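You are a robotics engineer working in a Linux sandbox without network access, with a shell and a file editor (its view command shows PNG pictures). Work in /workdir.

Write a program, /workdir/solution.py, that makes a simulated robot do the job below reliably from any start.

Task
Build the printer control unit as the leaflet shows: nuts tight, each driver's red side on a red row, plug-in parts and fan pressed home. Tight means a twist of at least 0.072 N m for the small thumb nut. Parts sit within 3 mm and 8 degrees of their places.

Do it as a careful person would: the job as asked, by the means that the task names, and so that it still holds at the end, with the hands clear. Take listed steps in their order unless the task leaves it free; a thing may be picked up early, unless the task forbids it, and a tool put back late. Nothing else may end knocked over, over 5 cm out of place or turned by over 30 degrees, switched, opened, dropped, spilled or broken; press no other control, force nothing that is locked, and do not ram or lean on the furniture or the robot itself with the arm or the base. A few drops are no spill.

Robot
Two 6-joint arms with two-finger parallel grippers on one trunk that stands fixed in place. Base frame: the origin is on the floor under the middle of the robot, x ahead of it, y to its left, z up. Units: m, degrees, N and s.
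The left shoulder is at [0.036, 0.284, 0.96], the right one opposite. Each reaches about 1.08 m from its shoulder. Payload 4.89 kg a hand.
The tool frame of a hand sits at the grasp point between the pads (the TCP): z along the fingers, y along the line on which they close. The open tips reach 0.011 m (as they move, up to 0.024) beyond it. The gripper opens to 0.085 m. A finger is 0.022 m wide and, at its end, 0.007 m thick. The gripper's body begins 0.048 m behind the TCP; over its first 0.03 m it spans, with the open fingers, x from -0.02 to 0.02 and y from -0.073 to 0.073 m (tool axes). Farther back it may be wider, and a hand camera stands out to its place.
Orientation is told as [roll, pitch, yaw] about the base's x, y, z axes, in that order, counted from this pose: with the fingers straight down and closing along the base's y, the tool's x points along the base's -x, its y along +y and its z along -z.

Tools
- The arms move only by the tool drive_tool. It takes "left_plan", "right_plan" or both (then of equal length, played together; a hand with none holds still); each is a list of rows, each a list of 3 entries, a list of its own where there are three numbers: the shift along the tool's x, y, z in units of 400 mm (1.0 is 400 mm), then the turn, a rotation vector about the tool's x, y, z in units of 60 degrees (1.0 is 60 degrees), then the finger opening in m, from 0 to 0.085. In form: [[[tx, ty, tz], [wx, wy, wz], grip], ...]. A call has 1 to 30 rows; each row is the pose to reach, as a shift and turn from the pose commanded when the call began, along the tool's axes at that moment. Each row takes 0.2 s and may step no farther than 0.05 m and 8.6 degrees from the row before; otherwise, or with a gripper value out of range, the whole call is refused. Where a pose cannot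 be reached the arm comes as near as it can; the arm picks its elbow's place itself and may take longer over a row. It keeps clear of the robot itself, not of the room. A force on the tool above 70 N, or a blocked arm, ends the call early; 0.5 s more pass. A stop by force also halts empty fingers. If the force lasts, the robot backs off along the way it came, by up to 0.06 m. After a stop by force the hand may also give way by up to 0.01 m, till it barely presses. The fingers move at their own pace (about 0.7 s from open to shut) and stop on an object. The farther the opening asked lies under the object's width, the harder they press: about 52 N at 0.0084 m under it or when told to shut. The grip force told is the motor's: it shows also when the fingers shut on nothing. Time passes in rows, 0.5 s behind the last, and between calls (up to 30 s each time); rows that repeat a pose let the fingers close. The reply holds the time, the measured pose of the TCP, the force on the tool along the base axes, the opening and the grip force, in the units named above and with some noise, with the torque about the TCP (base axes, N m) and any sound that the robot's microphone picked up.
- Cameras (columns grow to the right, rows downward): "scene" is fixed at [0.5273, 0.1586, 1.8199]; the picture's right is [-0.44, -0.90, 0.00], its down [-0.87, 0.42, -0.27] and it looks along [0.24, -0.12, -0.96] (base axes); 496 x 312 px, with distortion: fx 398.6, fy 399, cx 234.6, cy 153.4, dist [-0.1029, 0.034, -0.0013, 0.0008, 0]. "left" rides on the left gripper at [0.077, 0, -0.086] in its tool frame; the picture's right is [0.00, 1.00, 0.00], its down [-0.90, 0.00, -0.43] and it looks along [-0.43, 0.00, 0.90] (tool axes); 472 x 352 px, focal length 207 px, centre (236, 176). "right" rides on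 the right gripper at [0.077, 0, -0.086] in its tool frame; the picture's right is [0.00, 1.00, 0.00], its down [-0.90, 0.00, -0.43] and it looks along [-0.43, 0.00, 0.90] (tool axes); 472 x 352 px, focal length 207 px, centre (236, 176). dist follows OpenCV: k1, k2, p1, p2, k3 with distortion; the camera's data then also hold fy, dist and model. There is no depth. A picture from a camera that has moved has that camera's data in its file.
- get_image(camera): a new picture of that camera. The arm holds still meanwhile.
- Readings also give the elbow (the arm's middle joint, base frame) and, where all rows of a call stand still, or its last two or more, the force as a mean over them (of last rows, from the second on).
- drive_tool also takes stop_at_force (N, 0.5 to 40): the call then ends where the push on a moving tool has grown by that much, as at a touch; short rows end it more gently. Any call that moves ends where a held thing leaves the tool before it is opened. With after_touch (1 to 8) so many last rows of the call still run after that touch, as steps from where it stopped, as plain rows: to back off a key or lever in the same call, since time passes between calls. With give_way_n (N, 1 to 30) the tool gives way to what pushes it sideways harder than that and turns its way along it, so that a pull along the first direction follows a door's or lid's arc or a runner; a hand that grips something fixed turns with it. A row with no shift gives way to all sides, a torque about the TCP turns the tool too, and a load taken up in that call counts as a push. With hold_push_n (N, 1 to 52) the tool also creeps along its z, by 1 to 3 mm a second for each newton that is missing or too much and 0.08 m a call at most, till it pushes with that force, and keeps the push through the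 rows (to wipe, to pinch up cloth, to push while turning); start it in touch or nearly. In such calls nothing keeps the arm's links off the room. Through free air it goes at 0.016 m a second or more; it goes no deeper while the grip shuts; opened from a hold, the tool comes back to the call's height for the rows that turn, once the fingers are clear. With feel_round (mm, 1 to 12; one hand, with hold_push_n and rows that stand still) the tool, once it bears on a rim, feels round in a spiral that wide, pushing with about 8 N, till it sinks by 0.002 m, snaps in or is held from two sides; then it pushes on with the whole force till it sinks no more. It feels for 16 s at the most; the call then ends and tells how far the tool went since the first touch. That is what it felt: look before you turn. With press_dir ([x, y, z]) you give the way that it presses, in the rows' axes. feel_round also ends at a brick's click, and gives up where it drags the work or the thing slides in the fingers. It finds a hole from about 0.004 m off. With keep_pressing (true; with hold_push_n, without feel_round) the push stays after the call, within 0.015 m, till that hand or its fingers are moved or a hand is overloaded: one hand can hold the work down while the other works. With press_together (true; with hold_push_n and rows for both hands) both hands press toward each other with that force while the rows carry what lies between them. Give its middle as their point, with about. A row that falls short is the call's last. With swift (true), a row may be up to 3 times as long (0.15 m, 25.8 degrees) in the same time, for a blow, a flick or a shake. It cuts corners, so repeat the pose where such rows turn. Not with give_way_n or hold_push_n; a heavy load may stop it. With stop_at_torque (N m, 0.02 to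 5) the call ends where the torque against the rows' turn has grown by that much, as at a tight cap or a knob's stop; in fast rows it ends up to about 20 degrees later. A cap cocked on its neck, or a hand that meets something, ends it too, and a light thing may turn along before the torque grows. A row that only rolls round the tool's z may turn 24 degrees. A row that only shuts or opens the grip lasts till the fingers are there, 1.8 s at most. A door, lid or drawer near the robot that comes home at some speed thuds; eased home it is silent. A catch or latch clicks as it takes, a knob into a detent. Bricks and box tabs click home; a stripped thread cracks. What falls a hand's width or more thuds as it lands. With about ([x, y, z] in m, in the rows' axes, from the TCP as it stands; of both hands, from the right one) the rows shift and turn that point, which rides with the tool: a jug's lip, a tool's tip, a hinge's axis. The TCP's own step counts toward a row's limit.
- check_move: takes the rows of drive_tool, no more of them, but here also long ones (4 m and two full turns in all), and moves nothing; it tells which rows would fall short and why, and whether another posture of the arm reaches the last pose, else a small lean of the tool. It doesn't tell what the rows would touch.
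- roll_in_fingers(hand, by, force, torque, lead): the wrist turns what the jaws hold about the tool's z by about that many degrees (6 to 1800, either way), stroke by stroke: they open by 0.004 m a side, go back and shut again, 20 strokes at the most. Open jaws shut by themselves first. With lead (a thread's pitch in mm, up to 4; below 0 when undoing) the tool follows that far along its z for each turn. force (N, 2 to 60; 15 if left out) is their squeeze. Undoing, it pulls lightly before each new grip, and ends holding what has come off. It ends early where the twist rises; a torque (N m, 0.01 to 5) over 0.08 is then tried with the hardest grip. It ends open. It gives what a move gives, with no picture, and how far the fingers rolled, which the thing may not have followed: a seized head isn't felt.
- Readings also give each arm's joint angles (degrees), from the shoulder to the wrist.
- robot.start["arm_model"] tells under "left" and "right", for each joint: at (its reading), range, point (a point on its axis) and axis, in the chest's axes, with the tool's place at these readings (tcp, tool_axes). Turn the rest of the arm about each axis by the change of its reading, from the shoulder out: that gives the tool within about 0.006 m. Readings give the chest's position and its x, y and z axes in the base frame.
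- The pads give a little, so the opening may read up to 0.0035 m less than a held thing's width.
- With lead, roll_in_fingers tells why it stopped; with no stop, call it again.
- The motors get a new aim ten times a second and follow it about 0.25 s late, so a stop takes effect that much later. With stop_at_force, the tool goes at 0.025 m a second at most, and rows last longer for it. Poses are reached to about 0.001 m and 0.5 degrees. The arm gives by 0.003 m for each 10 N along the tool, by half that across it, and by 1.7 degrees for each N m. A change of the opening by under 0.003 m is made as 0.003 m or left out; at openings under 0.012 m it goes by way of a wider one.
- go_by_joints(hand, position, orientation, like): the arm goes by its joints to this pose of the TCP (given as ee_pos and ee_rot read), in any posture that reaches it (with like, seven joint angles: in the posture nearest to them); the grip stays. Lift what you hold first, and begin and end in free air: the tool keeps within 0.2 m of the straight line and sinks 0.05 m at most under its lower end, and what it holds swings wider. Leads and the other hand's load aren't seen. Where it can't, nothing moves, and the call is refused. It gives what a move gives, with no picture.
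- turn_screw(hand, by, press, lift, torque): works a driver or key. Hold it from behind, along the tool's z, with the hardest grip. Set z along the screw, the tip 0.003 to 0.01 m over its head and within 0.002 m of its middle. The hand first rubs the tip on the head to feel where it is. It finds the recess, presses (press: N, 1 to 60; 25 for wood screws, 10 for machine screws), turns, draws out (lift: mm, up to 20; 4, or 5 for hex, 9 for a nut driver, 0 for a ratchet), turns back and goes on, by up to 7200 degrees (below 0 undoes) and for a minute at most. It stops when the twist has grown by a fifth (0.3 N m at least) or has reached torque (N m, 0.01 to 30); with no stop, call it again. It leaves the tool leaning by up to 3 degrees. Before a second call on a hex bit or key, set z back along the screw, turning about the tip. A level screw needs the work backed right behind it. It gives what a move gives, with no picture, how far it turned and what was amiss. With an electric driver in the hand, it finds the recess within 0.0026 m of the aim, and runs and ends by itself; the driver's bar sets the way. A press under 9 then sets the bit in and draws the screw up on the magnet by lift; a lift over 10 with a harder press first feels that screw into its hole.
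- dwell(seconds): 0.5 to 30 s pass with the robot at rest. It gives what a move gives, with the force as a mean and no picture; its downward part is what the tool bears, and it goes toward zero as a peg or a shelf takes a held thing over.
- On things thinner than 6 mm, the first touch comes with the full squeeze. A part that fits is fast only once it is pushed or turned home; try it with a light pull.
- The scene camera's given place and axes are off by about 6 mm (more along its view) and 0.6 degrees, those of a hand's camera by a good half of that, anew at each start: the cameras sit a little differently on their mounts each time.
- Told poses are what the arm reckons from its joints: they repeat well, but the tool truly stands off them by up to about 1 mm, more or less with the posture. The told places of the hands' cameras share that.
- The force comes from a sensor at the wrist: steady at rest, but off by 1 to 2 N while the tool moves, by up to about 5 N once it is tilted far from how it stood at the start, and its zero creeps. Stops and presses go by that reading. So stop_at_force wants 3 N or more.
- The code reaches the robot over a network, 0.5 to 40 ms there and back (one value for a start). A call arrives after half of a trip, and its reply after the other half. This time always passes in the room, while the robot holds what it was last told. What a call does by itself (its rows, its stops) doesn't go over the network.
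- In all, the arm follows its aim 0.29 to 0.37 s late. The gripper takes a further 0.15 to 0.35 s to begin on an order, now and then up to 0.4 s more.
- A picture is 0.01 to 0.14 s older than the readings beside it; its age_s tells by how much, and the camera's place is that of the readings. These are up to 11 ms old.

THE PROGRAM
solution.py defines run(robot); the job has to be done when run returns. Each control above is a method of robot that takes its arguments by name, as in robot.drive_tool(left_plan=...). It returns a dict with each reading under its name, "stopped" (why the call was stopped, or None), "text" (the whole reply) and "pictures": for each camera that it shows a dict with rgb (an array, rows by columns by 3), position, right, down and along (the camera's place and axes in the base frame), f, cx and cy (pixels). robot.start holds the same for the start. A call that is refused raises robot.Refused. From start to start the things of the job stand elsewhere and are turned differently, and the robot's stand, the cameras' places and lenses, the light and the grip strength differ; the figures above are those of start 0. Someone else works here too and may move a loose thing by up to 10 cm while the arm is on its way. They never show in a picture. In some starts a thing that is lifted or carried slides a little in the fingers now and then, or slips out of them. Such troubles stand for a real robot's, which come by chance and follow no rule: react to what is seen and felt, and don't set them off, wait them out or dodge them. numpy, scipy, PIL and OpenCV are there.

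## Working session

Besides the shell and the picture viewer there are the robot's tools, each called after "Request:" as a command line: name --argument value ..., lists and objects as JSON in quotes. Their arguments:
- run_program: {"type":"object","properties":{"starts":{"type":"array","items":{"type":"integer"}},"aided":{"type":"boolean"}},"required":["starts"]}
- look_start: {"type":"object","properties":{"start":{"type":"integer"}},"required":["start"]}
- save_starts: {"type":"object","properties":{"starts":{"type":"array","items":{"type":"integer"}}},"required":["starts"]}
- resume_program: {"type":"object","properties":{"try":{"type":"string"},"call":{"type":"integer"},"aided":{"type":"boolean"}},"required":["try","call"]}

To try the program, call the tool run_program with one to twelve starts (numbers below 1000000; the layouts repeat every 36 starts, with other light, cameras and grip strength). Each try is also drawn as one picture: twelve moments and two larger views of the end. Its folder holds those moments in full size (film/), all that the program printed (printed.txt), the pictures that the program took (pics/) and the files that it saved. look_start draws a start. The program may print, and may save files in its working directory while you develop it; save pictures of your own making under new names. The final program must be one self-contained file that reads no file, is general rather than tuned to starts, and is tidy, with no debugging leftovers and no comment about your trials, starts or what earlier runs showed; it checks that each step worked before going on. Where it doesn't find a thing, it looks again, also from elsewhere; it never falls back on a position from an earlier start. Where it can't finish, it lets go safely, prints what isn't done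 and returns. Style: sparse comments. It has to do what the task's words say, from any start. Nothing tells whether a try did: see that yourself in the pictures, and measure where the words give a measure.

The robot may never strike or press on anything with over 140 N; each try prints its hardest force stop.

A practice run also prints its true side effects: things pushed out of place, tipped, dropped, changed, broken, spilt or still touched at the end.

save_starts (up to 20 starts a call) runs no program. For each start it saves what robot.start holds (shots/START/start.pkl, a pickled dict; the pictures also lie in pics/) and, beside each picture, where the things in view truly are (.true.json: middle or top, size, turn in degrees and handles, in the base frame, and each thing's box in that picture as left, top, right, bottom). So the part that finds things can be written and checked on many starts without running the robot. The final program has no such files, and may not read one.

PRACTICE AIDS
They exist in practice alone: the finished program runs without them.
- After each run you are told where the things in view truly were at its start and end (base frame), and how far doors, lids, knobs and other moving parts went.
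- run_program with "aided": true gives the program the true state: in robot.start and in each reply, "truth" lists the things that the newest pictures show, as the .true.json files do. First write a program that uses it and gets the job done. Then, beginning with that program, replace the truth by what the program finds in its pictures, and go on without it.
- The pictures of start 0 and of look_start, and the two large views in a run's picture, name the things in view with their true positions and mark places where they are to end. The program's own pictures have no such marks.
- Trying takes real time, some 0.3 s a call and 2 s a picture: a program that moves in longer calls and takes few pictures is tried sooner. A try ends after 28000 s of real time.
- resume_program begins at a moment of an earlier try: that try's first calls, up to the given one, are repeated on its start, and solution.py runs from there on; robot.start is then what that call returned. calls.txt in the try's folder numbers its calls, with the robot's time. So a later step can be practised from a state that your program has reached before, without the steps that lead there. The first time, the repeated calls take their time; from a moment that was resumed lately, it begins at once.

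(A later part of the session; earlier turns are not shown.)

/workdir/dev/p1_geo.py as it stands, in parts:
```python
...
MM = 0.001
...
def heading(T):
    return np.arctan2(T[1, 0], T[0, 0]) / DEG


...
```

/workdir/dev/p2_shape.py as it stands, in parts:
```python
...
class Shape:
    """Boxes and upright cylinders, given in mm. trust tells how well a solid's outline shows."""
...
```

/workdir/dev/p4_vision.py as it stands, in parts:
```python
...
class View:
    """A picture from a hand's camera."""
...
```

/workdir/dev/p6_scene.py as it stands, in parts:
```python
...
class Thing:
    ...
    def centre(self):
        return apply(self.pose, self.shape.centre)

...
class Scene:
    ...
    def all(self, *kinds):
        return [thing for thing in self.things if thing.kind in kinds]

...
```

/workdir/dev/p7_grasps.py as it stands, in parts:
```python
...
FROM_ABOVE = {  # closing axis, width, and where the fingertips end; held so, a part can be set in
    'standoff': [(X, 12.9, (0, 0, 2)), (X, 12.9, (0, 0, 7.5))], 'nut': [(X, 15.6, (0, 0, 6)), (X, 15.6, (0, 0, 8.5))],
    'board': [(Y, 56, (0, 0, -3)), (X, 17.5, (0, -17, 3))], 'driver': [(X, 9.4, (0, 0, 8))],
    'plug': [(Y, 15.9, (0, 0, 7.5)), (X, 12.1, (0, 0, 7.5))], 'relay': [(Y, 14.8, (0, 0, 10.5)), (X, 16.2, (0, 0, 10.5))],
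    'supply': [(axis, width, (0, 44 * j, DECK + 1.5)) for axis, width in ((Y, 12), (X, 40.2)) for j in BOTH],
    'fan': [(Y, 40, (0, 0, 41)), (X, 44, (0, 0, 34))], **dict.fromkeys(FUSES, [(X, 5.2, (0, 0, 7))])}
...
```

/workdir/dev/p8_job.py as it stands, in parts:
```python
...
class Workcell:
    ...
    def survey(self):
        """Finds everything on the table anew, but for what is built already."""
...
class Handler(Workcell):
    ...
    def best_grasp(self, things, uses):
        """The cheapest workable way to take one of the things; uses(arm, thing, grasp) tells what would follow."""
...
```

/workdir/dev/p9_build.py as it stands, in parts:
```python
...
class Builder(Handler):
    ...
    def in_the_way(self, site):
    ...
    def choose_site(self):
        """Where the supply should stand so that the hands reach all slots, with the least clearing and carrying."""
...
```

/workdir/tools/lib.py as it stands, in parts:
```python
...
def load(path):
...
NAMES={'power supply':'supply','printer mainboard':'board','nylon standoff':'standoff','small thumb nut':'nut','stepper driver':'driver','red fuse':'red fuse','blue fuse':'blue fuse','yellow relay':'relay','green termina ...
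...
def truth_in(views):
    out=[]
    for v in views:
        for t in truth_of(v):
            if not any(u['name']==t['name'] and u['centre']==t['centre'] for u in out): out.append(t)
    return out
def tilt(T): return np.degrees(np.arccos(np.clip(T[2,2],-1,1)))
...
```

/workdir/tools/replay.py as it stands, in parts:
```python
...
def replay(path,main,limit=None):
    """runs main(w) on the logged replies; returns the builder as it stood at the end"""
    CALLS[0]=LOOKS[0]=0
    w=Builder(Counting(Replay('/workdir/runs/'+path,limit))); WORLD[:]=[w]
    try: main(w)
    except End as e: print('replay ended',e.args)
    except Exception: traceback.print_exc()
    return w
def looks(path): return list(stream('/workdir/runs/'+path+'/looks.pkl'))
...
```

Request:
run_program --starts '[24,25,26,27,28,29,30,31,32,33,34,35]' --aided true

```text
start 24: the program ran to its end; ended at 31 s after 26 calls; force stops 0; side effects: none; picture: runs/019_start24/film.png
truly, at the start (base frame, m): power supply middle [0.849, 0.014, 0.758], turned -87.0 degrees; printer mainboard middle [0.881, -0.226, 0.747], turned -89.0 degrees; nylon standoff middle [0.758, 0.164, 0.736], turned 16.0 degrees; nylon standoff middle [0.745, 0.062, 0.736], turned -18.0 degrees; nylon standoff middle [0.681, 0.08, 0.736], turned -180.0 degrees; nylon standoff middle [0.695, 0.279, 0.736], turned 41.0 degrees; small thumb nut middle [0.714, -0.24, 0.736], turned 112.0 degrees; small thumb nut middle [0.818, -0.315, 0.736], turned -107.0 degrees; small thumb nut middle [0.675, -0.311, 0.736], turned 131.0 degrees; small thumb nut middle [0.948, -0.166, 0.736], turned 146.0 degrees; stepper driver middle [0.712, -0.011, 0.737], turned 127.0 degrees; stepper driver middle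 [0.787, 0.217, 0.737], turned -4.0 degrees; stepper driver middle [0.942, 0.303, 0.737], turned -80.0 degrees; stepper driver middle [0.751, 0.298, 0.737], turned -57.0 degrees; red fuse middle [0.741, 0.146, 0.732], turned 116.0 degrees; blue fuse middle [0.883, 0.385, 0.732], turned -164.0 degrees
truly, at the end (base frame, m): power supply middle [0.849, 0.014, 0.758], turned -87.0 degrees; printer mainboard middle [0.881, -0.226, 0.747], turned -89.0 degrees; nylon standoff middle [0.758, 0.164, 0.736], turned 16.0 degrees; small thumb nut middle [0.714, -0.24, 0.736], turned 112.0 degrees; small thumb nut middle [0.818, -0.315, 0.736], turned -107.0 degrees; small thumb nut middle [0.675, -0.311, 0.736], turned 131.0 degrees; small thumb nut middle [0.948, -0.166, 0.736], turned 146.0 degrees; stepper driver middle [0.712, -0.011, 0.737], turned 127.0 degrees; stepper driver middle [0.787, 0.217, 0.737], turned -4.0 degrees; stepper driver middle [0.942, 0.303, 0.737], turned -80.0 degrees; stepper driver middle [0.751, 0.298, 0.737], turned -57.0 degrees; red fuse middle [0.741, 0.146, 0.732], turned 116.0 degrees; blue fuse middle [0.883, 0.385, 0.732], turned -164.0 degrees; yellow relay middle [0.941, 0.073, 0.737], turned -19.0 degrees; green terminal plug middle [0.78, 0.361, 0.736], turned 127.0 degrees; green terminal plug middle [0.792, -0.169, 0.736], turned 169.0 degrees

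start 25: the program ran to its end; ended at 31 s after 26 calls; force stops 0; side effects: none; picture: runs/019_start25/film.png
truly, at the start (base frame, m): power supply middle [0.883, -0.054, 0.758], turned -96.0 degrees; printer mainboard middle [0.892, -0.319, 0.747], turned -92.0 degrees; nylon standoff middle [0.739, 0.146, 0.736], turned 113.0 degrees; nylon standoff middle [0.718, 0.219, 0.736], turned 61.0 degrees; nylon standoff middle [0.682, 0.168, 0.736], turned 93.0 degrees; nylon standoff middle [0.684, 0.105, 0.736], turned 86.0 degrees; small thumb nut middle [0.771, -0.03, 0.736], turned -46.0 degrees; small thumb nut middle [0.779, -0.408, 0.736], turned 81.0 degrees; small thumb nut middle [0.73, -0.123, 0.736], turned -150.0 degrees; small thumb nut middle [0.949, -0.228, 0.736], turned 17.0 degrees; stepper driver middle [0.89, 0.303, 0.74], turned 136.0 degrees; stepper driver middle [0.742, 0.097, 0.737], turned 22.0 degrees; stepper driver middle [0.692, -0.086, 0.737], turned -68.0 degrees; stepper driver middle [0.767, 0.023, 0.737], turned -57.0 degrees; red fuse middle [0.794, 0.237, 0.732], turned -82.0 degrees; blue fuse middle [0.81, 0.108, 0.732], turned 31.0 degrees
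truly, at the end (base frame, m): power supply middle [0.883, -0.054, 0.758], turned -96.0 degrees; printer mainboard middle [0.892, -0.319, 0.747], turned -92.0 degrees; nylon standoff middle [0.739, 0.146, 0.736], turned 113.0 degrees; nylon standoff middle [0.718, 0.219, 0.736], turned 61.0 degrees; small thumb nut middle [0.771, -0.03, 0.736], turned -46.0 degrees; small thumb nut middle [0.779, -0.408, 0.736], turned 81.0 degrees; small thumb nut middle [0.73, -0.123, 0.736], turned -150.0 degrees; small thumb nut middle [0.949, -0.228, 0.736], turned 17.0 degrees; stepper driver middle [0.89, 0.303, 0.74], turned 136.0 degrees; stepper driver middle [0.742, 0.097, 0.737], turned 22.0 degrees; stepper driver middle [0.692, -0.086, 0.737], turned -68.0 degrees; stepper driver middle [0.767, 0.023, 0.737], turned -57.0 degrees; red fuse middle [0.794, 0.237, 0.732], turned -82.0 degrees; blue fuse middle [0.81, 0.108, 0.732], turned 31.0 degrees; green terminal plug middle [0.712, 0.006, 0.736], turned 143.0 degrees; green terminal plug middle [0.729, 0.277, 0.736], turned -143.0 degrees

start 26: the program ran to its end; ended at 31 s after 26 calls; force stops 0; side effects: none; picture: runs/019_start26/film.png
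truly, at the start (base frame, m): power supply middle [0.85, -0.08, 0.758], turned -88.0 degrees; printer mainboard middle [0.887, -0.326, 0.747], turned -114.0 degrees; nylon standoff middle [0.652, 0.319, 0.736], turned 11.0 degrees; nylon standoff middle [0.689, -0.174, 0.736], turned 15.0 degrees; nylon standoff middle [0.723, 0.204, 0.736], turned -16.0 degrees; nylon standoff middle [0.763, -0.115, 0.736], turned 158.0 degrees; small thumb nut middle [0.735, -0.222, 0.736], turned 87.0 degrees; small thumb nut middle [0.678, -0.076, 0.736], turned 28.0 degrees; small thumb nut middle [0.745, -0.439, 0.736], turned -29.0 degrees; small thumb nut middle [0.777, -0.345, 0.736], turned 60.0 degrees; stepper driver middle [0.711, 0.166, 0.737], turned 84.0 degrees; stepper driver middle [0.767, 0.244, 0.737], turned 102.0 degrees; stepper driver middle [0.767, 0.193, 0.737], turned -22.0 degrees; stepper driver middle [0.754, 0.146, 0.737], turned -80.0 degrees; red fuse middle [0.839, 0.388, 0.732], turned 42.0 degrees; blue fuse middle [0.681, 0.181, 0.732], turned 62.0 degrees
truly, at the end (base frame, m): power supply middle [0.85, -0.08, 0.758], turned -88.0 degrees; printer mainboard middle [0.887, -0.326, 0.747], turned -114.0 degrees; nylon standoff middle [0.689, -0.174, 0.736], turned 15.0 degrees; nylon standoff middle [0.763, -0.115, 0.736], turned 158.0 degrees; small thumb nut middle [0.735, -0.222, 0.736], turned 87.0 degrees; small thumb nut middle [0.678, -0.076, 0.736], turned 28.0 degrees; small thumb nut middle [0.745, -0.439, 0.736], turned -29.0 degrees; small thumb nut middle [0.777, -0.345, 0.736], turned 60.0 degrees; stepper driver middle [0.711, 0.166, 0.737], turned 84.0 degrees; stepper driver middle [0.767, 0.244, 0.737], turned 102.0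 degrees; stepper driver middle [0.767, 0.193, 0.737], turned -22.0 degrees; stepper driver middle [0.754, 0.146, 0.737], turned -80.0 degrees; red fuse middle [0.839, 0.388, 0.732], turned 42.0 degrees; blue fuse middle [0.681, 0.181, 0.732], turned 62.0 degrees; yellow relay middle [0.939, 0.057, 0.737], turned -71.0 degrees; green terminal plug middle [0.864, 0.342, 0.736], turned -156.0 degrees

start 27: the program ran to its end; ended at 30 s after 26 calls; force stops 0; side effects: none; picture: runs/019_start27/film.png
truly, at the start (base frame, m): power supply middle [0.859, 0.031, 0.758], turned -89.0 degrees; printer mainboard middle [0.914, -0.191, 0.747], turned -101.0 degrees; nylon standoff middle [0.753, 0.001, 0.736], turned 92.0 degrees; nylon standoff middle [0.686, 0.163, 0.736], turned 133.0 degrees; nylon standoff middle [0.673, 0.305, 0.736], turned -171.0 degrees; nylon standoff middle [0.68, 0.117, 0.736], turned 175.0 degrees; small thumb nut middle [0.751, -0.151, 0.736], turned -52.0 degrees; small thumb nut middle [0.816, -0.102, 0.736], turned 175.0 degrees; small thumb nut middle [0.686, -0.247, 0.736], turned 124.0 degrees; small thumb nut middle [0.75, 0.103, 0.736], turned 141.0 degrees; stepper driver middle [0.942, 0.386, 0.737], turned 36.0 degrees; stepper driver middle [0.725, 0.391, 0.737], turned 21.0 degrees; stepper driver middle [0.776, 0.431, 0.737], turned -33.0 degrees; stepper driver middle [0.709, 0.201, 0.737], turned -165.0 degrees; red fuse middle [0.767, 0.286, 0.732], turned 22.0 degrees; blue fuse middle [0.716, 0.266, 0.732], turned -12.0 degrees
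truly, at the end (base frame, m): power supply middle [0.859, 0.031, 0.758], turned -89.0 degrees; printer mainboard middle [0.914, -0.191, 0.747], turned -101.0 degrees; nylon standoff middle [0.753, 0.001, 0.736], turned 92.0 degrees; small thumb nut middle [0.751, -0.151, 0.736], turned -52.0 degrees; small thumb nut middle [0.816, -0.102, 0.736], turned 175.0 degrees; small thumb nut middle [0.686, -0.247, 0.736], turned 124.0 degrees; small thumb nut middle [0.75, 0.103, 0.736], turned 141.0 degrees; stepper driver middle [0.942, 0.386, 0.737], turned 36.0 degrees; stepper driver middle [0.725, 0.391, 0.737], turned 21.0 degrees; stepper driver middle [0.776, 0.431, 0.737], turned -33.0 degrees; stepper driver middle [0.709, 0.201, 0.737], turned -165.0 degrees; red fuse middle [0.767, 0.286, 0.732], turned 22.0 degrees; blue fuse middle [0.716, 0.266, 0.732], turned -12.0 degrees; yellow relay middle [0.725, 0.06, 0.737], turned 25.0 degrees; green terminal plug middle [0.769, 0.333, 0.736], turned -77.0 degrees; green terminal plug middle [0.947, 0.19, 0.736], turned -143.0 degrees

start 28: the program ran to its end; ended at 30 s after 26 calls; force stops 0; side effects: none; picture: runs/019_start28/film.png
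truly, at the start (base frame, m): power supply middle [0.882, -0.081, 0.758], turned -91.0 degrees; printer mainboard middle [0.905, -0.318, 0.747], turned -87.0 degrees; nylon standoff middle [0.726, 0.15, 0.736], turned 157.0 degrees; nylon standoff middle [0.69, 0.161, 0.736], turned -80.0 degrees; nylon standoff middle [0.803, 0.317, 0.736], turned -100.0 degrees; nylon standoff middle [0.698, 0.076, 0.736], turned 175.0 degrees; small thumb nut middle [0.68, 0.025, 0.736], turned 11.0 degrees; small thumb nut middle [0.712, -0.395, 0.736], turned -160.0 degrees; small thumb nut middle [0.715, -0.233, 0.736], turned 2.0 degrees; small thumb nut middle [0.772, -0.146, 0.736], turned 41.0 degrees; stepper driver middle [0.751, 0.084, 0.737], turned -158.0 degrees; stepper driver middle [0.727, 0.263, 0.737], turned 147.0 degrees; stepper driver middle [0.733, -0.043, 0.737], turned -166.0 degrees; stepper driver middle [0.863, 0.292, 0.737], turned 130.0 degrees; red fuse middle [0.763, -0.003, 0.732], turned -46.0 degrees; blue fuse middle [0.869, 0.356, 0.732], turned 3.0 degrees
truly, at the end (base frame, m): power supply middle [0.882, -0.081, 0.758], turned -91.0 degrees; printer mainboard middle [0.905, -0.318, 0.747], turned -87.0 degrees; nylon standoff middle [0.803, 0.317, 0.736], turned -100.0 degrees; small thumb nut middle [0.68, 0.025, 0.736], turned 11.0 degrees; small thumb nut middle [0.712, -0.395, 0.736], turned -160.0 degrees; small thumb nut middle [0.715, -0.233, 0.736], turned 2.0 degrees; small thumb nut middle [0.772, -0.146, 0.736], turned 41.0 degrees; stepper driver middle [0.751, 0.084, 0.737], turned -158.0 degrees; stepper driver middle [0.727, 0.263, 0.737], turned 147.0 degrees; stepper driver middle [0.733, -0.043, 0.737], turned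 -166.0 degrees; stepper driver middle [0.863, 0.292, 0.737], turned 130.0 degrees; red fuse middle [0.763, -0.003, 0.732], turned -46.0 degrees; blue fuse middle [0.869, 0.356, 0.732], turned 3.0 degrees; yellow relay middle [0.722, 0.371, 0.737], turned 69.0 degrees; green terminal plug middle [0.79, 0.404, 0.736], turned 92.0 degrees; green terminal plug middle [0.874, 0.104, 0.745], turned 129.0 degrees

start 29: the program ran to its end; ended at 30 s after 26 calls; force stops 0; side effects: none; picture: runs/019_start29/film.png
truly, at the start (base frame, m): power supply middle [0.875, -0.103, 0.758], turned -96.0 degrees; printer mainboard middle [0.869, -0.34, 0.747], turned -96.0 degrees; nylon standoff middle [0.792, 0.296, 0.736], turned 0.0 degrees; nylon standoff middle [0.669, -0.148, 0.736], turned -141.0 degrees; nylon standoff middle [0.782, 0.096, 0.736], turned 131.0 degrees; nylon standoff middle [0.75, 0.068, 0.736], turned 169.0 degrees; small thumb nut middle [0.67, -0.201, 0.736], turned -146.0 degrees; small thumb nut middle [0.767, -0.421, 0.736], turned 157.0 degrees; small thumb nut middle [0.728, -0.133, 0.736], turned -136.0 degrees; small thumb nut middle [0.766, -0.254, 0.736], turned 83.0 degrees; stepper driver middle [0.738, 0.259, 0.737], turned 120.0 degrees; stepper driver middle [0.749, 0.176, 0.737], turned 72.0 degrees; stepper driver middle [0.879, 0.145, 0.742], turned 98.0 degrees; stepper driver middle [0.702, 0.171, 0.737], turned -23.0 degrees; red fuse middle [0.776, -0.044, 0.732], turned 64.0 degrees; blue fuse middle [0.779, 0.329, 0.732], turned -32.0 degrees
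truly, at the end (base frame, m): power supply middle [0.875, -0.103, 0.758], turned -96.0 degrees; printer mainboard middle [0.869, -0.34, 0.747], turned -96.0 degrees; nylon standoff middle [0.792, 0.296, 0.736], turned 0.0 degrees; nylon standoff middle [0.669, -0.148, 0.736], turned -141.0 degrees; nylon standoff middle [0.782, 0.096, 0.736], turned 131.0 degrees; small thumb nut middle [0.67, -0.201, 0.736], turned -146.0 degrees; small thumb nut middle [0.767, -0.421, 0.736], turned 157.0 degrees; small thumb nut middle [0.728, -0.133, 0.736], turned -136.0 degrees; small thumb nut middle [0.766, -0.254, 0.736], turned 83.0 degrees; stepper driver middle [0.738, 0.259, 0.737], turned 120.0 degrees; stepper driver middle [0.749, 0.176, 0.737], turned 72.0 degrees; stepper driver middle [0.879, 0.145, 0.742], turned 98.0 degrees; stepper driver middle [0.702, 0.171, 0.737], turned -23.0 degrees; red fuse middle [0.776, -0.044, 0.732], turned 64.0 degrees; blue fuse middle [0.779, 0.329, 0.732], turned -32.0 degrees; yellow relay middle [0.719, -0.082, 0.737], turned 74.0 degrees

start 30: the program ran to its end; ended at 32 s after 26 calls; force stops 0; side effects: none; picture: runs/019_start30/film.png
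truly, at the start (base frame, m): power supply middle [0.86, -0.05, 0.758], turned -90.0 degrees; printer mainboard middle [0.877, -0.286, 0.747], turned -85.0 degrees; nylon standoff middle [0.687, -0.016, 0.736], turned -146.0 degrees; nylon standoff middle [0.766, -0.136, 0.736], turned -39.0 degrees; nylon standoff middle [0.702, -0.081, 0.736], turned -66.0 degrees; nylon standoff middle [0.811, 0.332, 0.736], turned 58.0 degrees; small thumb nut middle [0.688, -0.198, 0.736], turned 30.0 degrees; small thumb nut middle [0.939, -0.211, 0.736], turned 152.0 degrees; small thumb nut middle [0.748, -0.178, 0.736], turned -29.0 degrees; small thumb nut middle [0.95, -0.131, 0.736], turned 66.0 degrees; stepper driver middle [0.856, 0.346, 0.737], turned -31.0 degrees; stepper driver middle [0.919, 0.091, 0.737], turned -18.0 degrees; stepper driver middle [0.708, 0.028, 0.737], turned -102.0 degrees; stepper driver middle [0.649, 0.131, 0.737], turned 147.0 degrees; red fuse middle [0.751, 0.213, 0.732], turned 70.0 degrees; blue fuse middle [0.905, 0.209, 0.734], turned -2.0 degrees
truly, at the end (base frame, m): power supply middle [0.86, -0.05, 0.758], turned -90.0 degrees; printer mainboard middle [0.877, -0.286, 0.747], turned -85.0 degrees; nylon standoff middle [0.687, -0.016, 0.736], turned -146.0 degrees; nylon standoff middle [0.766, -0.136, 0.736], turned -39.0 degrees; nylon standoff middle [0.702, -0.081, 0.736], turned -66.0 degrees; nylon standoff middle [0.811, 0.332, 0.736], turned 58.0 degrees; small thumb nut middle [0.688, -0.198, 0.736], turned 30.0 degrees; small thumb nut middle [0.939, -0.211, 0.736], turned 152.0 degrees; small thumb nut middle [0.748, -0.178, 0.736], turned -29.0 degrees; small thumb nut middle [0.95, -0.131, 0.736], turned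 66.0 degrees; stepper driver middle [0.856, 0.346, 0.737], turned -31.0 degrees; stepper driver middle [0.919, 0.091, 0.737], turned -18.0 degrees; stepper driver middle [0.708, 0.028, 0.737], turned -102.0 degrees; stepper driver middle [0.649, 0.131, 0.737], turned 147.0 degrees; red fuse middle [0.751, 0.213, 0.732], turned 70.0 degrees; blue fuse middle [0.905, 0.209, 0.734], turned -2.0 degrees

start 31: the program ran to its end; ended at 31 s after 26 calls; force stops 0; side effects: none; picture: runs/019_start31/film.png
truly, at the start (base frame, m): power supply middle [0.853, 0.009, 0.758], turned -88.0 degrees; printer mainboard middle [0.933, -0.216, 0.747], turned -91.0 degrees; nylon standoff middle [0.684, 0.056, 0.736], turned 115.0 degrees; nylon standoff middle [0.676, 0.227, 0.736], turned -172.0 degrees; nylon standoff middle [0.747, 0.12, 0.736], turned -148.0 degrees; small thumb nut middle [0.803, -0.204, 0.736], turned 51.0 degrees; small thumb nut middle [0.746, -0.185, 0.736], turned -57.0 degrees; small thumb nut middle [0.721, 0.085, 0.736], turned -102.0 degrees; small thumb nut middle [0.763, -0.272, 0.736], turned 51.0 degrees; stepper driver middle [0.894, 0.431, 0.737], turned 30.0 degrees; stepper driver middle [0.756, 0.22, 0.737], turned -129.0 degrees; stepper driver middle [0.836, 0.427, 0.737], turned 110.0 degrees; stepper driver middle [0.712, 0.139, 0.737], turned 4.0 degrees; red fuse middle [0.757, 0.279, 0.732], turned 18.0 degrees; blue fuse middle [0.65, 0.158, 0.732], turned 119.0 degrees; yellow relay middle [0.692, 0.324, 0.737], turned -26.0 degrees
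truly, at the end (base frame, m): power supply middle [0.853, 0.009, 0.758], turned -88.0 degrees; printer mainboard middle [0.933, -0.216, 0.747], turned -91.0 degrees; nylon standoff middle [0.943, 0.153, 0.736], turned 136.0 degrees; small thumb nut middle [0.803, -0.204, 0.736], turned 51.0 degrees; small thumb nut middle [0.746, -0.185, 0.736], turned -57.0 degrees; small thumb nut middle [0.721, 0.085, 0.736], turned -102.0 degrees; small thumb nut middle [0.763, -0.272, 0.736], turned 51.0 degrees; stepper driver middle [0.894, 0.431, 0.737], turned 30.0 degrees; stepper driver middle [0.756, 0.22, 0.737], turned -129.0 degrees; stepper driver middle [0.836, 0.427, 0.737], turned 110.0 degrees; stepper driver middle [0.712, 0.139, 0.737], turned 4.0 degrees; red fuse middle [0.757, 0.279, 0.732], turned 18.0 degrees; blue fuse middle [0.65, 0.158, 0.732], turned 119.0 degrees; yellow relay middle [0.692, 0.324, 0.737], turned -26.0 degrees; green terminal plug middle [0.893, 0.386, 0.736], turned 150.0 degrees; green terminal plug middle [0.76, 0.422, 0.736], turned -91.0 degrees

start 32: the program ran to its end; ended at 30 s after 26 calls; force stops 0; side effects: none; picture: runs/019_start32/film.png
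truly, at the start (base frame, m): power supply middle [0.918, -0.031, 0.758], turned -97.0 degrees; printer mainboard middle [0.959, -0.264, 0.747], turned -103.0 degrees; nylon standoff middle [0.99, 0.128, 0.736], turned -115.0 degrees; nylon standoff middle [0.923, 0.41, 0.736], turned -155.0 degrees; nylon standoff middle [0.835, 0.115, 0.736], turned 68.0 degrees; nylon standoff middle [0.948, 0.375, 0.736], turned -13.0 degrees; small thumb nut middle [0.796, -0.337, 0.736], turned 92.0 degrees; small thumb nut middle [0.795, 0.048, 0.736], turned -107.0 degrees; small thumb nut middle [0.841, -0.208, 0.736], turned -109.0 degrees; small thumb nut middle [0.825, -0.245, 0.736], turned 105.0 degrees; stepper driver middle [0.824, 0.153, 0.737], turned -115.0 degrees; stepper driver middle [0.825, 0.311, 0.737], turned -108.0 degrees; stepper driver middle [0.75, 0.335, 0.737], turned -110.0 degrees; stepper driver middle [0.723, 0.194, 0.737], turned 2.0 degrees; red fuse middle [0.806, 0.423, 0.732], turned 21.0 degrees; blue fuse middle [0.778, 0.186, 0.732], turned -134.0 degrees
truly, at the end (base frame, m): power supply middle [0.918, -0.031, 0.758], turned -97.0 degrees; printer mainboard middle [0.959, -0.264, 0.747], turned -103.0 degrees; nylon standoff middle [0.99, 0.128, 0.736], turned -115.0 degrees; nylon standoff middle [0.923, 0.41, 0.736], turned -155.0 degrees; nylon standoff middle [0.835, 0.115, 0.736], turned 68.0 degrees; nylon standoff middle [0.948, 0.375, 0.736], turned -13.0 degrees; small thumb nut middle [0.796, -0.337, 0.736], turned 92.0 degrees; small thumb nut middle [0.795, 0.048, 0.736], turned -107.0 degrees; small thumb nut middle [0.841, -0.208, 0.736], turned -109.0 degrees; small thumb nut middle [0.825, -0.245, 0.736],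 turned 105.0 degrees; stepper driver middle [0.824, 0.153, 0.737], turned -115.0 degrees; stepper driver middle [0.825, 0.311, 0.737], turned -108.0 degrees; stepper driver middle [0.75, 0.335, 0.737], turned -110.0 degrees; stepper driver middle [0.723, 0.194, 0.737], turned 2.0 degrees; red fuse middle [0.806, 0.423, 0.732], turned 21.0 degrees; blue fuse middle [0.778, 0.186, 0.732], turned -134.0 degrees

start 33: the program ran to its end; ended at 31 s after 26 calls; force stops 0; side effects: none; picture: runs/019_start33/film.png
truly, at the start (base frame, m): power supply middle [0.86, 0.0, 0.758], turned -90.0 degrees; printer mainboard middle [0.869, -0.257, 0.747], turned -93.0 degrees; nylon standoff middle [0.701, 0.178, 0.736], turned 93.0 degrees; nylon standoff middle [0.758, 0.151, 0.736], turned 28.0 degrees; nylon standoff middle [0.745, 0.181, 0.736], turned -90.0 degrees; nylon standoff middle [0.671, 0.36, 0.736], turned 151.0 degrees; small thumb nut middle [0.722, -0.046, 0.736], turned 160.0 degrees; small thumb nut middle [0.761, -0.279, 0.736], turned -179.0 degrees; small thumb nut middle [0.773, -0.177, 0.736], turned -172.0 degrees; small thumb nut middle [0.67, -0.041, 0.736], turned 46.0 degrees; stepper driver middle [0.676, 0.137, 0.737], turned 151.0 degrees; stepper driver middle [0.8, 0.434, 0.737], turned 64.0 degrees; stepper driver middle [0.859, 0.139, 0.74], turned -146.0 degrees; stepper driver middle [0.776, 0.315, 0.737], turned -176.0 degrees; red fuse middle [0.881, 0.221, 0.737], turned -70.0 degrees; blue fuse middle [0.753, 0.07, 0.732], turned -88.0 degrees
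truly, at the end (base frame, m): power supply middle [0.86, 0.0, 0.758], turned -90.0 degrees; printer mainboard middle [0.869, -0.257, 0.747], turned -93.0 degrees; nylon standoff middle [0.701, 0.178, 0.736], turned 93.0 degrees; nylon standoff middle [0.758, 0.151, 0.736], turned 28.0 degrees; nylon standoff middle [0.745, 0.181, 0.736], turned -90.0 degrees; nylon standoff middle [0.671, 0.36, 0.736], turned 151.0 degrees; small thumb nut middle [0.722, -0.046, 0.736], turned 160.0 degrees; small thumb nut middle [0.761, -0.279, 0.736], turned -179.0 degrees; small thumb nut middle [0.773, -0.177, 0.736], turned -172.0 degrees; small thumb nut middle [0.67, -0.041, 0.736], turned 46.0 degrees; stepper driver middle [0.676, 0.137, 0.737], turned 151.0 degrees; stepper driver middle [0.8, 0.434, 0.737], turned 64.0 degrees; stepper driver middle [0.859, 0.139, 0.74], turned -146.0 degrees; stepper driver middle [0.776, 0.315, 0.737], turned -176.0 degrees; red fuse middle [0.881, 0.221, 0.737], turned -70.0 degrees; blue fuse middle [0.753, 0.07, 0.732], turned -88.0 degrees

start 34: the program ran to its end; ended at 30 s after 26 calls; force stops 0; side effects: none; picture: runs/019_start34/film.png
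truly, at the start (base frame, m): power supply middle [0.86, -0.1, 0.758], turned -90.0 degrees; printer mainboard middle [0.905, -0.385, 0.747], turned -88.0 degrees; nylon standoff middle [0.686, 0.074, 0.736], turned -99.0 degrees; nylon standoff middle [0.944, 0.185, 0.736], turned 180.0 degrees; nylon standoff middle [0.689, 0.222, 0.736], turned 61.0 degrees; nylon standoff middle [0.665, -0.084, 0.736], turned -176.0 degrees; small thumb nut middle [0.833, -0.24, 0.736], turned 152.0 degrees; small thumb nut middle [0.697, -0.348, 0.736], turned -155.0 degrees; small thumb nut middle [0.749, -0.49, 0.736], turned -149.0 degrees; small thumb nut middle [0.735, -0.104, 0.736], turned 165.0 degrees; stepper driver middle [0.856, 0.307, 0.737], turned 48.0 degrees; stepper driver middle [0.697, 0.134, 0.737], turned 140.0 degrees; stepper driver middle [0.764, 0.038, 0.737], turned -55.0 degrees; stepper driver middle [0.639, 0.114, 0.737], turned 170.0 degrees; red fuse middle [0.791, -0.054, 0.732], turned -4.0 degrees; blue fuse middle [0.808, 0.107, 0.734], turned 176.0 degrees
truly, at the end (base frame, m): power supply middle [0.86, -0.1, 0.758], turned -90.0 degrees; printer mainboard middle [0.905, -0.385, 0.747], turned -88.0 degrees; nylon standoff middle [0.944, 0.185, 0.736], turned 180.0 degrees; nylon standoff middle [0.665, -0.084, 0.736], turned -176.0 degrees; small thumb nut middle [0.833, -0.24, 0.736], turned 152.0 degrees; small thumb nut middle [0.697, -0.348, 0.736], turned -155.0 degrees; small thumb nut middle [0.749, -0.49, 0.736], turned -149.0 degrees; small thumb nut middle [0.735, -0.104, 0.736], turned 165.0 degrees; stepper driver middle [0.856, 0.307, 0.737], turned 48.0 degrees; stepper driver middle [0.697, 0.134, 0.737], turned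 140.0 degrees; stepper driver middle [0.764, 0.038, 0.737], turned -55.0 degrees; stepper driver middle [0.639, 0.114, 0.737], turned 170.0 degrees; red fuse middle [0.791, -0.054, 0.732], turned -4.0 degrees; blue fuse middle [0.808, 0.107, 0.734], turned 176.0 degrees; yellow relay middle [0.726, -0.01, 0.737], turned 124.0 degrees; green terminal plug middle [0.95, 0.027, 0.736], turned -65.0 degrees

start 35: the program ran to its end; ended at 31 s after 26 calls; force stops 0; side effects: none; picture: runs/019_start35/film.png
truly, at the start (base frame, m): power supply middle [0.929, -0.077, 0.758], turned -97.0 degrees; printer mainboard middle [0.896, -0.321, 0.747], turned -83.0 degrees; nylon standoff middle [0.804, -0.173, 0.736], turned 15.0 degrees; nylon standoff middle [0.829, -0.091, 0.736], turned 16.0 degrees; nylon standoff middle [0.788, 0.334, 0.736], turned -22.0 degrees; nylon standoff middle [0.715, 0.111, 0.736], turned -40.0 degrees; small thumb nut middle [0.803, -0.377, 0.736], turned -153.0 degrees; small thumb nut middle [0.77, -0.32, 0.736], turned -2.0 degrees; small thumb nut middle [0.767, -0.364, 0.736], turned -31.0 degrees; small thumb nut middle [0.715, -0.115, 0.736], turned 26.0 degrees; stepper driver middle [0.789, 0.014, 0.737], turned 52.0 degrees; stepper driver middle [0.941, 0.346, 0.737], turned -42.0 degrees; stepper driver middle [0.737, 0.169, 0.737], turned -19.0 degrees; stepper driver middle [0.822, 0.252, 0.737], turned 47.0 degrees; red fuse middle [0.875, 0.324, 0.732], turned -81.0 degrees; blue fuse middle [0.854, 0.124, 0.734], turned -149.0 degrees
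truly, at the end (base frame, m): power supply middle [0.929, -0.077, 0.758], turned -97.0 degrees; printer mainboard middle [0.896, -0.321, 0.747], turned -83.0 degrees; nylon standoff middle [0.804, -0.173, 0.736], turned 15.0 degrees; nylon standoff middle [0.829, -0.091, 0.736], turned 16.0 degrees; nylon standoff middle [0.788, 0.334, 0.736], turned -22.0 degrees; small thumb nut middle [0.803, -0.377, 0.736], turned -153.0 degrees; small thumb nut middle [0.77, -0.32, 0.736], turned -2.0 degrees; small thumb nut middle [0.767, -0.364, 0.736], turned -31.0 degrees; small thumb nut middle [0.715, -0.115, 0.736], turned 26.0 degrees; stepper driver middle [0.789, 0.014, 0.737], turned 52.0 degrees; stepper driver middle [0.941, 0.346, 0.737], turned -42.0 degrees; stepper driver middle [0.737, 0.169, 0.737], turned -19.0 degrees; stepper driver middle [0.822, 0.252, 0.737], turned 47.0 degrees; red fuse middle [0.875, 0.324, 0.732], turned -81.0 degrees; blue fuse middle [0.854, 0.124, 0.734], turned -149.0 degrees; yellow relay middle [0.807, 0.201, 0.737], turned -32.0 degrees
```

```bash
cd /workdir && cat > tools/layouts.py <<'E'
exec(open('/workdir/tools/replay.py').read())
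import os
def sweep_looks(s):
    if s<12: return pickle.load(open(f'/workdir/runs/008_start{s}/log.pkl','rb'))[:12]
    return looks(f"{'018' if s<24 else '019'}_start{s}")
def sweep_views(s,w=None):
    L=sweep_looks(s); rd=dict(L[0]['state']); w=w or Builder(type('R',(),dict(start=rd))); views=[]
    for p in L:
        w.arms[0].readings.update(p['state']); v=View(p,w.arms[p['hand']=='right']); v.meta=p; views.append(v)
    return w,views
def cached(s,fresh=False):
    f=f'/tmp/scene{s}.pkl'
    if fresh or not os.path.exists(f):
        w,views=sweep_views(s); w.sweep=lambda:views; w.survey(); sc=w.scene
        pickle.dump(dict(scene={k:v for k,v in vars(sc).items() if k!='things'},mounts=[a.mount for a in w.arms],rd=w.arms[0].readings,truth=truth_in(views),
           things=[(t.kind,t.pose,t.shape.solids if t.kind=='other' else None,t.placed,t.quality) for t in sc.things]),open(f,'wb'))
    d=pickle.load(open(f,'rb')); w=Builder(type('R',(),dict(start=d['rd']))); vars(w.scene).update(d['scene']); w.truth=d['truth']
    for a,m in zip(w.arms,d['mounts']): a.mount=m
    for kind,pose,solids,placed,q in d['things']:
        t=Thing(kind,pose,solids and Shape(solids)); t.placed,t.quality=placed,q; w.scene.things.append(t)
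    return w
def compare(w):
    out=[]; used=set()
    for u in w.truth:
        kind=NAMES.get(u['name'])
        if not kind: continue
        c=[t for t in w.scene.all(kind) if np.linalg.norm((t.centre-u['centre'])[:2])<0.012]
        if not c: out.append(f"MISS {kind}{u['centre'][:2]}"); continue
        t=c[0]; used.add(t); d=np.linalg.norm((t.centre-u['centre'])[:2])/MM; dy=(heading(t.pose)-u['yaw']+180)%360-180
        if kind in('caddy',): dy=(dy+180)%360-180
        if d>3.5 or abs(tilt(t.pose)-u['tilt'])>12 or kind in('supply','board','caddy') and abs(dy)>2: out.append(f"off {kind} {d:.0f}mm yaw{dy:.0f} tilt{tilt(t.pose):.0f}/{u['tilt']}")
    out+=[f'ghost {t.kind}{t.centre.round(2)}' for t in w.scene.things if t not in used and t.kind in FROM_ABOVE]
    return out
def NOTE(*a): pass
E
cat > /tmp/t21.py <<'E'
exec(open('/workdir/tools/layouts.py').read())
for s in map(int,sys.argv[1:]):
    try:
        t0=time.time(); w=cached(s,True); t1=time.time(); site=w.choose_site()
        none=[t.kind for t in w.scene.things if t.kind in FROM_ABOVE and not w.best_grasp([t],lambda *a:0)]
        print(s,'f%.2f b%.3f'%(w.scene.front,w.scene.back),compare(w),'NOSITE' if site is None else (site[:2,3].round(2),len(w.in_the_way(site))),'nograsp',none,'%.0fs'%(t1-t0),flush=True)
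    except Exception as e: print(s,'ERR',repr(e),flush=True)
E
export OMP_NUM_THREADS=1 OPENBLAS_NUM_THREADS=1; (python3 /tmp/t21.py $(seq 0 2 35) > /tmp/o1.txt & python3 /tmp/t21.py $(seq 1 2 35) > /tmp/o2.txt; wait); sort -n /tmp/o1.txt /tmp/o2.txt | sed "s/'//g; s/array//"
```

```text
0 f0.63 b0.976 [ghost fan[0.69 0.01 0.75], ghost plug[0.81 0.46 0.74]] (([0.8, 0. ]), 2) nograsp [red fuse] 8s
1 f0.63 b0.974 [off red fuse 6mm yaw-142 tilt88/87, off plug 2mm yaw-169 tilt71/90, ghost fan[ 0.72 -0.16  0.75]] (([ 0.8 , -0.03]), 2) nograsp [red fuse] 8s
2 f0.63 b0.978 [ghost fan[ 0.72 -0.11  0.75], ghost plug[0.73 0.27 0.74], ghost plug[ 0.95 -0.04  0.74]] (([ 0.84, -0.01]), 1) nograsp [] 12s
3 f0.63 b0.978 [ghost fan[0.74 0.05 0.75], ghost plug[0.87 0.34 0.74], ghost plug[0.77 0.4  0.74], ghost relay[0.71 0.17 0.74]] (([ 0.79, -0.01]), 2) nograsp [] 7s
4 f0.63 b0.984 [off relay 9mm yaw176 tilt90/90, ghost fan[ 0.72 -0.48  0.75], ghost plug[ 0.87 -0.29  0.74]] (([ 0.8 , -0.07]), 4) nograsp [relay] 9s
5 f0.73 b1.080 [ghost fan[ 0.88 -0.21  0.75], ghost plug[0.8  0.25 0.74], ghost plug[ 0.88 -0.01  0.74], ghost relay[0.81 0.4  0.74]] (([0.8 , 0.04]), 7) nograsp [red fuse] 5s
6 f0.68 b1.030 [ghost fan[ 0.86 -0.24  0.75], ghost plug[0.81 0.11 0.74], ghost plug[0.94 0.04 0.74], ghost relay[0.99 0.14 0.74]] (([ 0.8 , -0.06]), 1) nograsp [] 6s
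7 f0.63 b0.978 [ghost fan[ 0.72 -0.04  0.75]] (([0.72, 0.01]), 1) nograsp [] 6s
8 f0.63 b0.978 [] (([ 0.81, -0.08]), 2) nograsp [] 8s
9 f0.63 b0.978 [ghost fan[ 0.73 -0.01  0.75], ghost plug[0.75 0.21 0.74], ghost plug[0.92 0.42 0.74]] (([0.78, 0.02]), 2) nograsp [] 7s
10 f0.63 b0.980 [ghost fan[ 0.7  -0.04  0.75], ghost plug[0.68 0.32 0.74], ghost plug[0.95 0.28 0.74], ghost nut[0.89 0.62 0.74]] (([0.77, 0.  ]), 1) nograsp [blue fuse] 7s
11 f0.68 b1.032 [ghost fan[ 0.73 -0.06  0.75], ghost plug[0.8  0.15 0.74], ghost plug[0.98 0.36 0.74]] (([ 0.76, -0.05]), 5) nograsp [] 6s
12 f0.68 b1.028 [ghost fan[0.76 0.01 0.75], ghost plug[0.76 0.31 0.74], ghost plug[0.95 0.51 0.74]] (([0.81, 0.01]), 2) nograsp [blue fuse] 8s
13 f0.68 b1.026 [ghost fan[ 0.77 -0.02  0.75]] (([ 0.75, -0.04]), 1) nograsp [blue fuse, red fuse, nut] 8s
14 f0.63 b0.978 [ghost fan[ 0.71 -0.07  0.75], ghost plug[ 0.79 -0.18  0.74]] (([ 0.85, -0.02]), 2) nograsp [] 9s
15 f0.63 b0.976 [ghost fan[ 0.69 -0.21  0.75], ghost plug[ 0.67 -0.04  0.74], ghost plug[0.76 0.1  0.74]] (([ 0.83, -0.06]), 2) nograsp [] 7s
16 f0.63 b0.978 [ghost fan[ 0.71 -0.44  0.75], ghost plug[ 0.8  -0.23  0.74], ghost plug[0.75 0.2  0.74]] (([ 0.69, -0.23]), 6) nograsp [] 9s
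17 f0.63 b0.980 [ghost fan[ 0.71 -0.23  0.75], ghost plug[ 0.7  -0.13  0.74]] (([ 0.82, -0.04]), 0) nograsp [blue fuse] 8s
18 f0.63 b0.978 [ghost fan[ 0.75 -0.26  0.75], ghost plug[0.65 0.13 0.74], ghost plug[0.94 0.24 0.74]] (([ 0.74, -0.06]), 0) nograsp [blue fuse] 7s
19 f0.63 b0.976 [] (([0.75, 0.1 ]), 0) nograsp [] 8s
20 f0.68 b1.026 [ghost fan[ 0.72 -0.42  0.75], ghost plug[ 0.71 -0.01  0.74], ghost plug[ 0.76 -0.15  0.74]] (([ 0.88, -0.16]), 2) nograsp [] 7s
21 f0.63 b0.978 [ghost fan[0.69 0.06 0.75], ghost plug[ 0.74 -0.02  0.74], ghost plug[0.94 0.42 0.74]] (([0.79, 0.02]), 4) nograsp [blue fuse] 8s
22 f0.63 b0.976 [off plug 1mm yaw-169 tilt105/90, ghost fan[ 0.75 -0.24  0.75], ghost plug[ 0.75 -0.08  0.74]] (([0.78, 0.03]), 0) nograsp [] 7s
23 f0.63 b0.982 [off plug 2mm yaw-61 tilt180/90, ghost fan[ 0.77 -0.43  0.75], ghost plug[0.68 0.07 0.74]] (([ 0.7, -0.2]), 1) nograsp [] 6s
24 f0.63 b0.978 [ghost fan[ 0.71 -0.1   0.75]] (([0.84, 0.01]), 0) nograsp [red fuse] 7s
25 f0.63 b0.978 [ghost fan[ 0.72 -0.26  0.75], ghost plug[0.73 0.28 0.74], ghost plug[0.71 0.01 0.74]] (([ 0.82, -0.05]), 2) nograsp [] 8s
26 f0.63 b0.982 [ghost fan[0.72 0.02 0.75]] (([ 0.85, -0.08]), 0) nograsp [blue fuse] 8s
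27 f0.63 b0.980 [ghost fan[ 0.67 -0.1   0.75]] (([0.8 , 0.03]), 3) nograsp [] 6s
28 f0.63 b0.976 [ghost fan[ 0.8  -0.27  0.75]] (([ 0.82, -0.07]), 2) nograsp [] 6s
29 f0.63 b0.976 [ghost fan[ 0.69 -0.38  0.75], ghost plug[0.71 0.01 0.74]] (([ 0.82, -0.09]), 2) nograsp [driver] 7s
30 f0.63 b0.962 [ghost fan[ 0.75 -0.28  0.75], ghost plug[0.76 0.09 0.74], ghost plug[0.75 0.13 0.74], ghost relay[0.86 0.14 0.74]] (([ 0.83, -0.05]), 1) nograsp [nut] 8s
31 f0.63 b0.976 [ghost fan[ 0.72 -0.07  0.75]] (([ 0.81, -0.02]), 1) nograsp [] 6s
32 f0.68 b1.028 [MISS nut[0.796, -0.337], MISS nut[0.841, -0.208], MISS nut[0.825, -0.245], ghost plug[0.85 0.42 0.74], ghost plug[0.74 0.16 0.74], ghost relay[0.74 0.01 0.74]] NOSITE nograsp [] 5s
33 f0.63 b0.976 [ghost fan[0.69 0.03 0.75], ghost plug[0.72 0.22 0.74], ghost plug[ 0.95 -0.1   0.74], ghost relay[0.74 0.33 0.74]] (([ 0.82, -0.03]), 1) nograsp [red fuse] 6s
34 f0.63 b0.978 [ghost fan[ 0.72 -0.22  0.75]] (([ 0.83, -0.1 ]), 2) nograsp [red fuse] 7s
35 f0.68 b1.028 [ghost fan[ 0.79 -0.26  0.75], ghost plug[0.74 0.02 0.74], ghost plug[0.74 0.06 0.74]] (([ 0.82, -0.03]), 2) nograsp [] 5s
```

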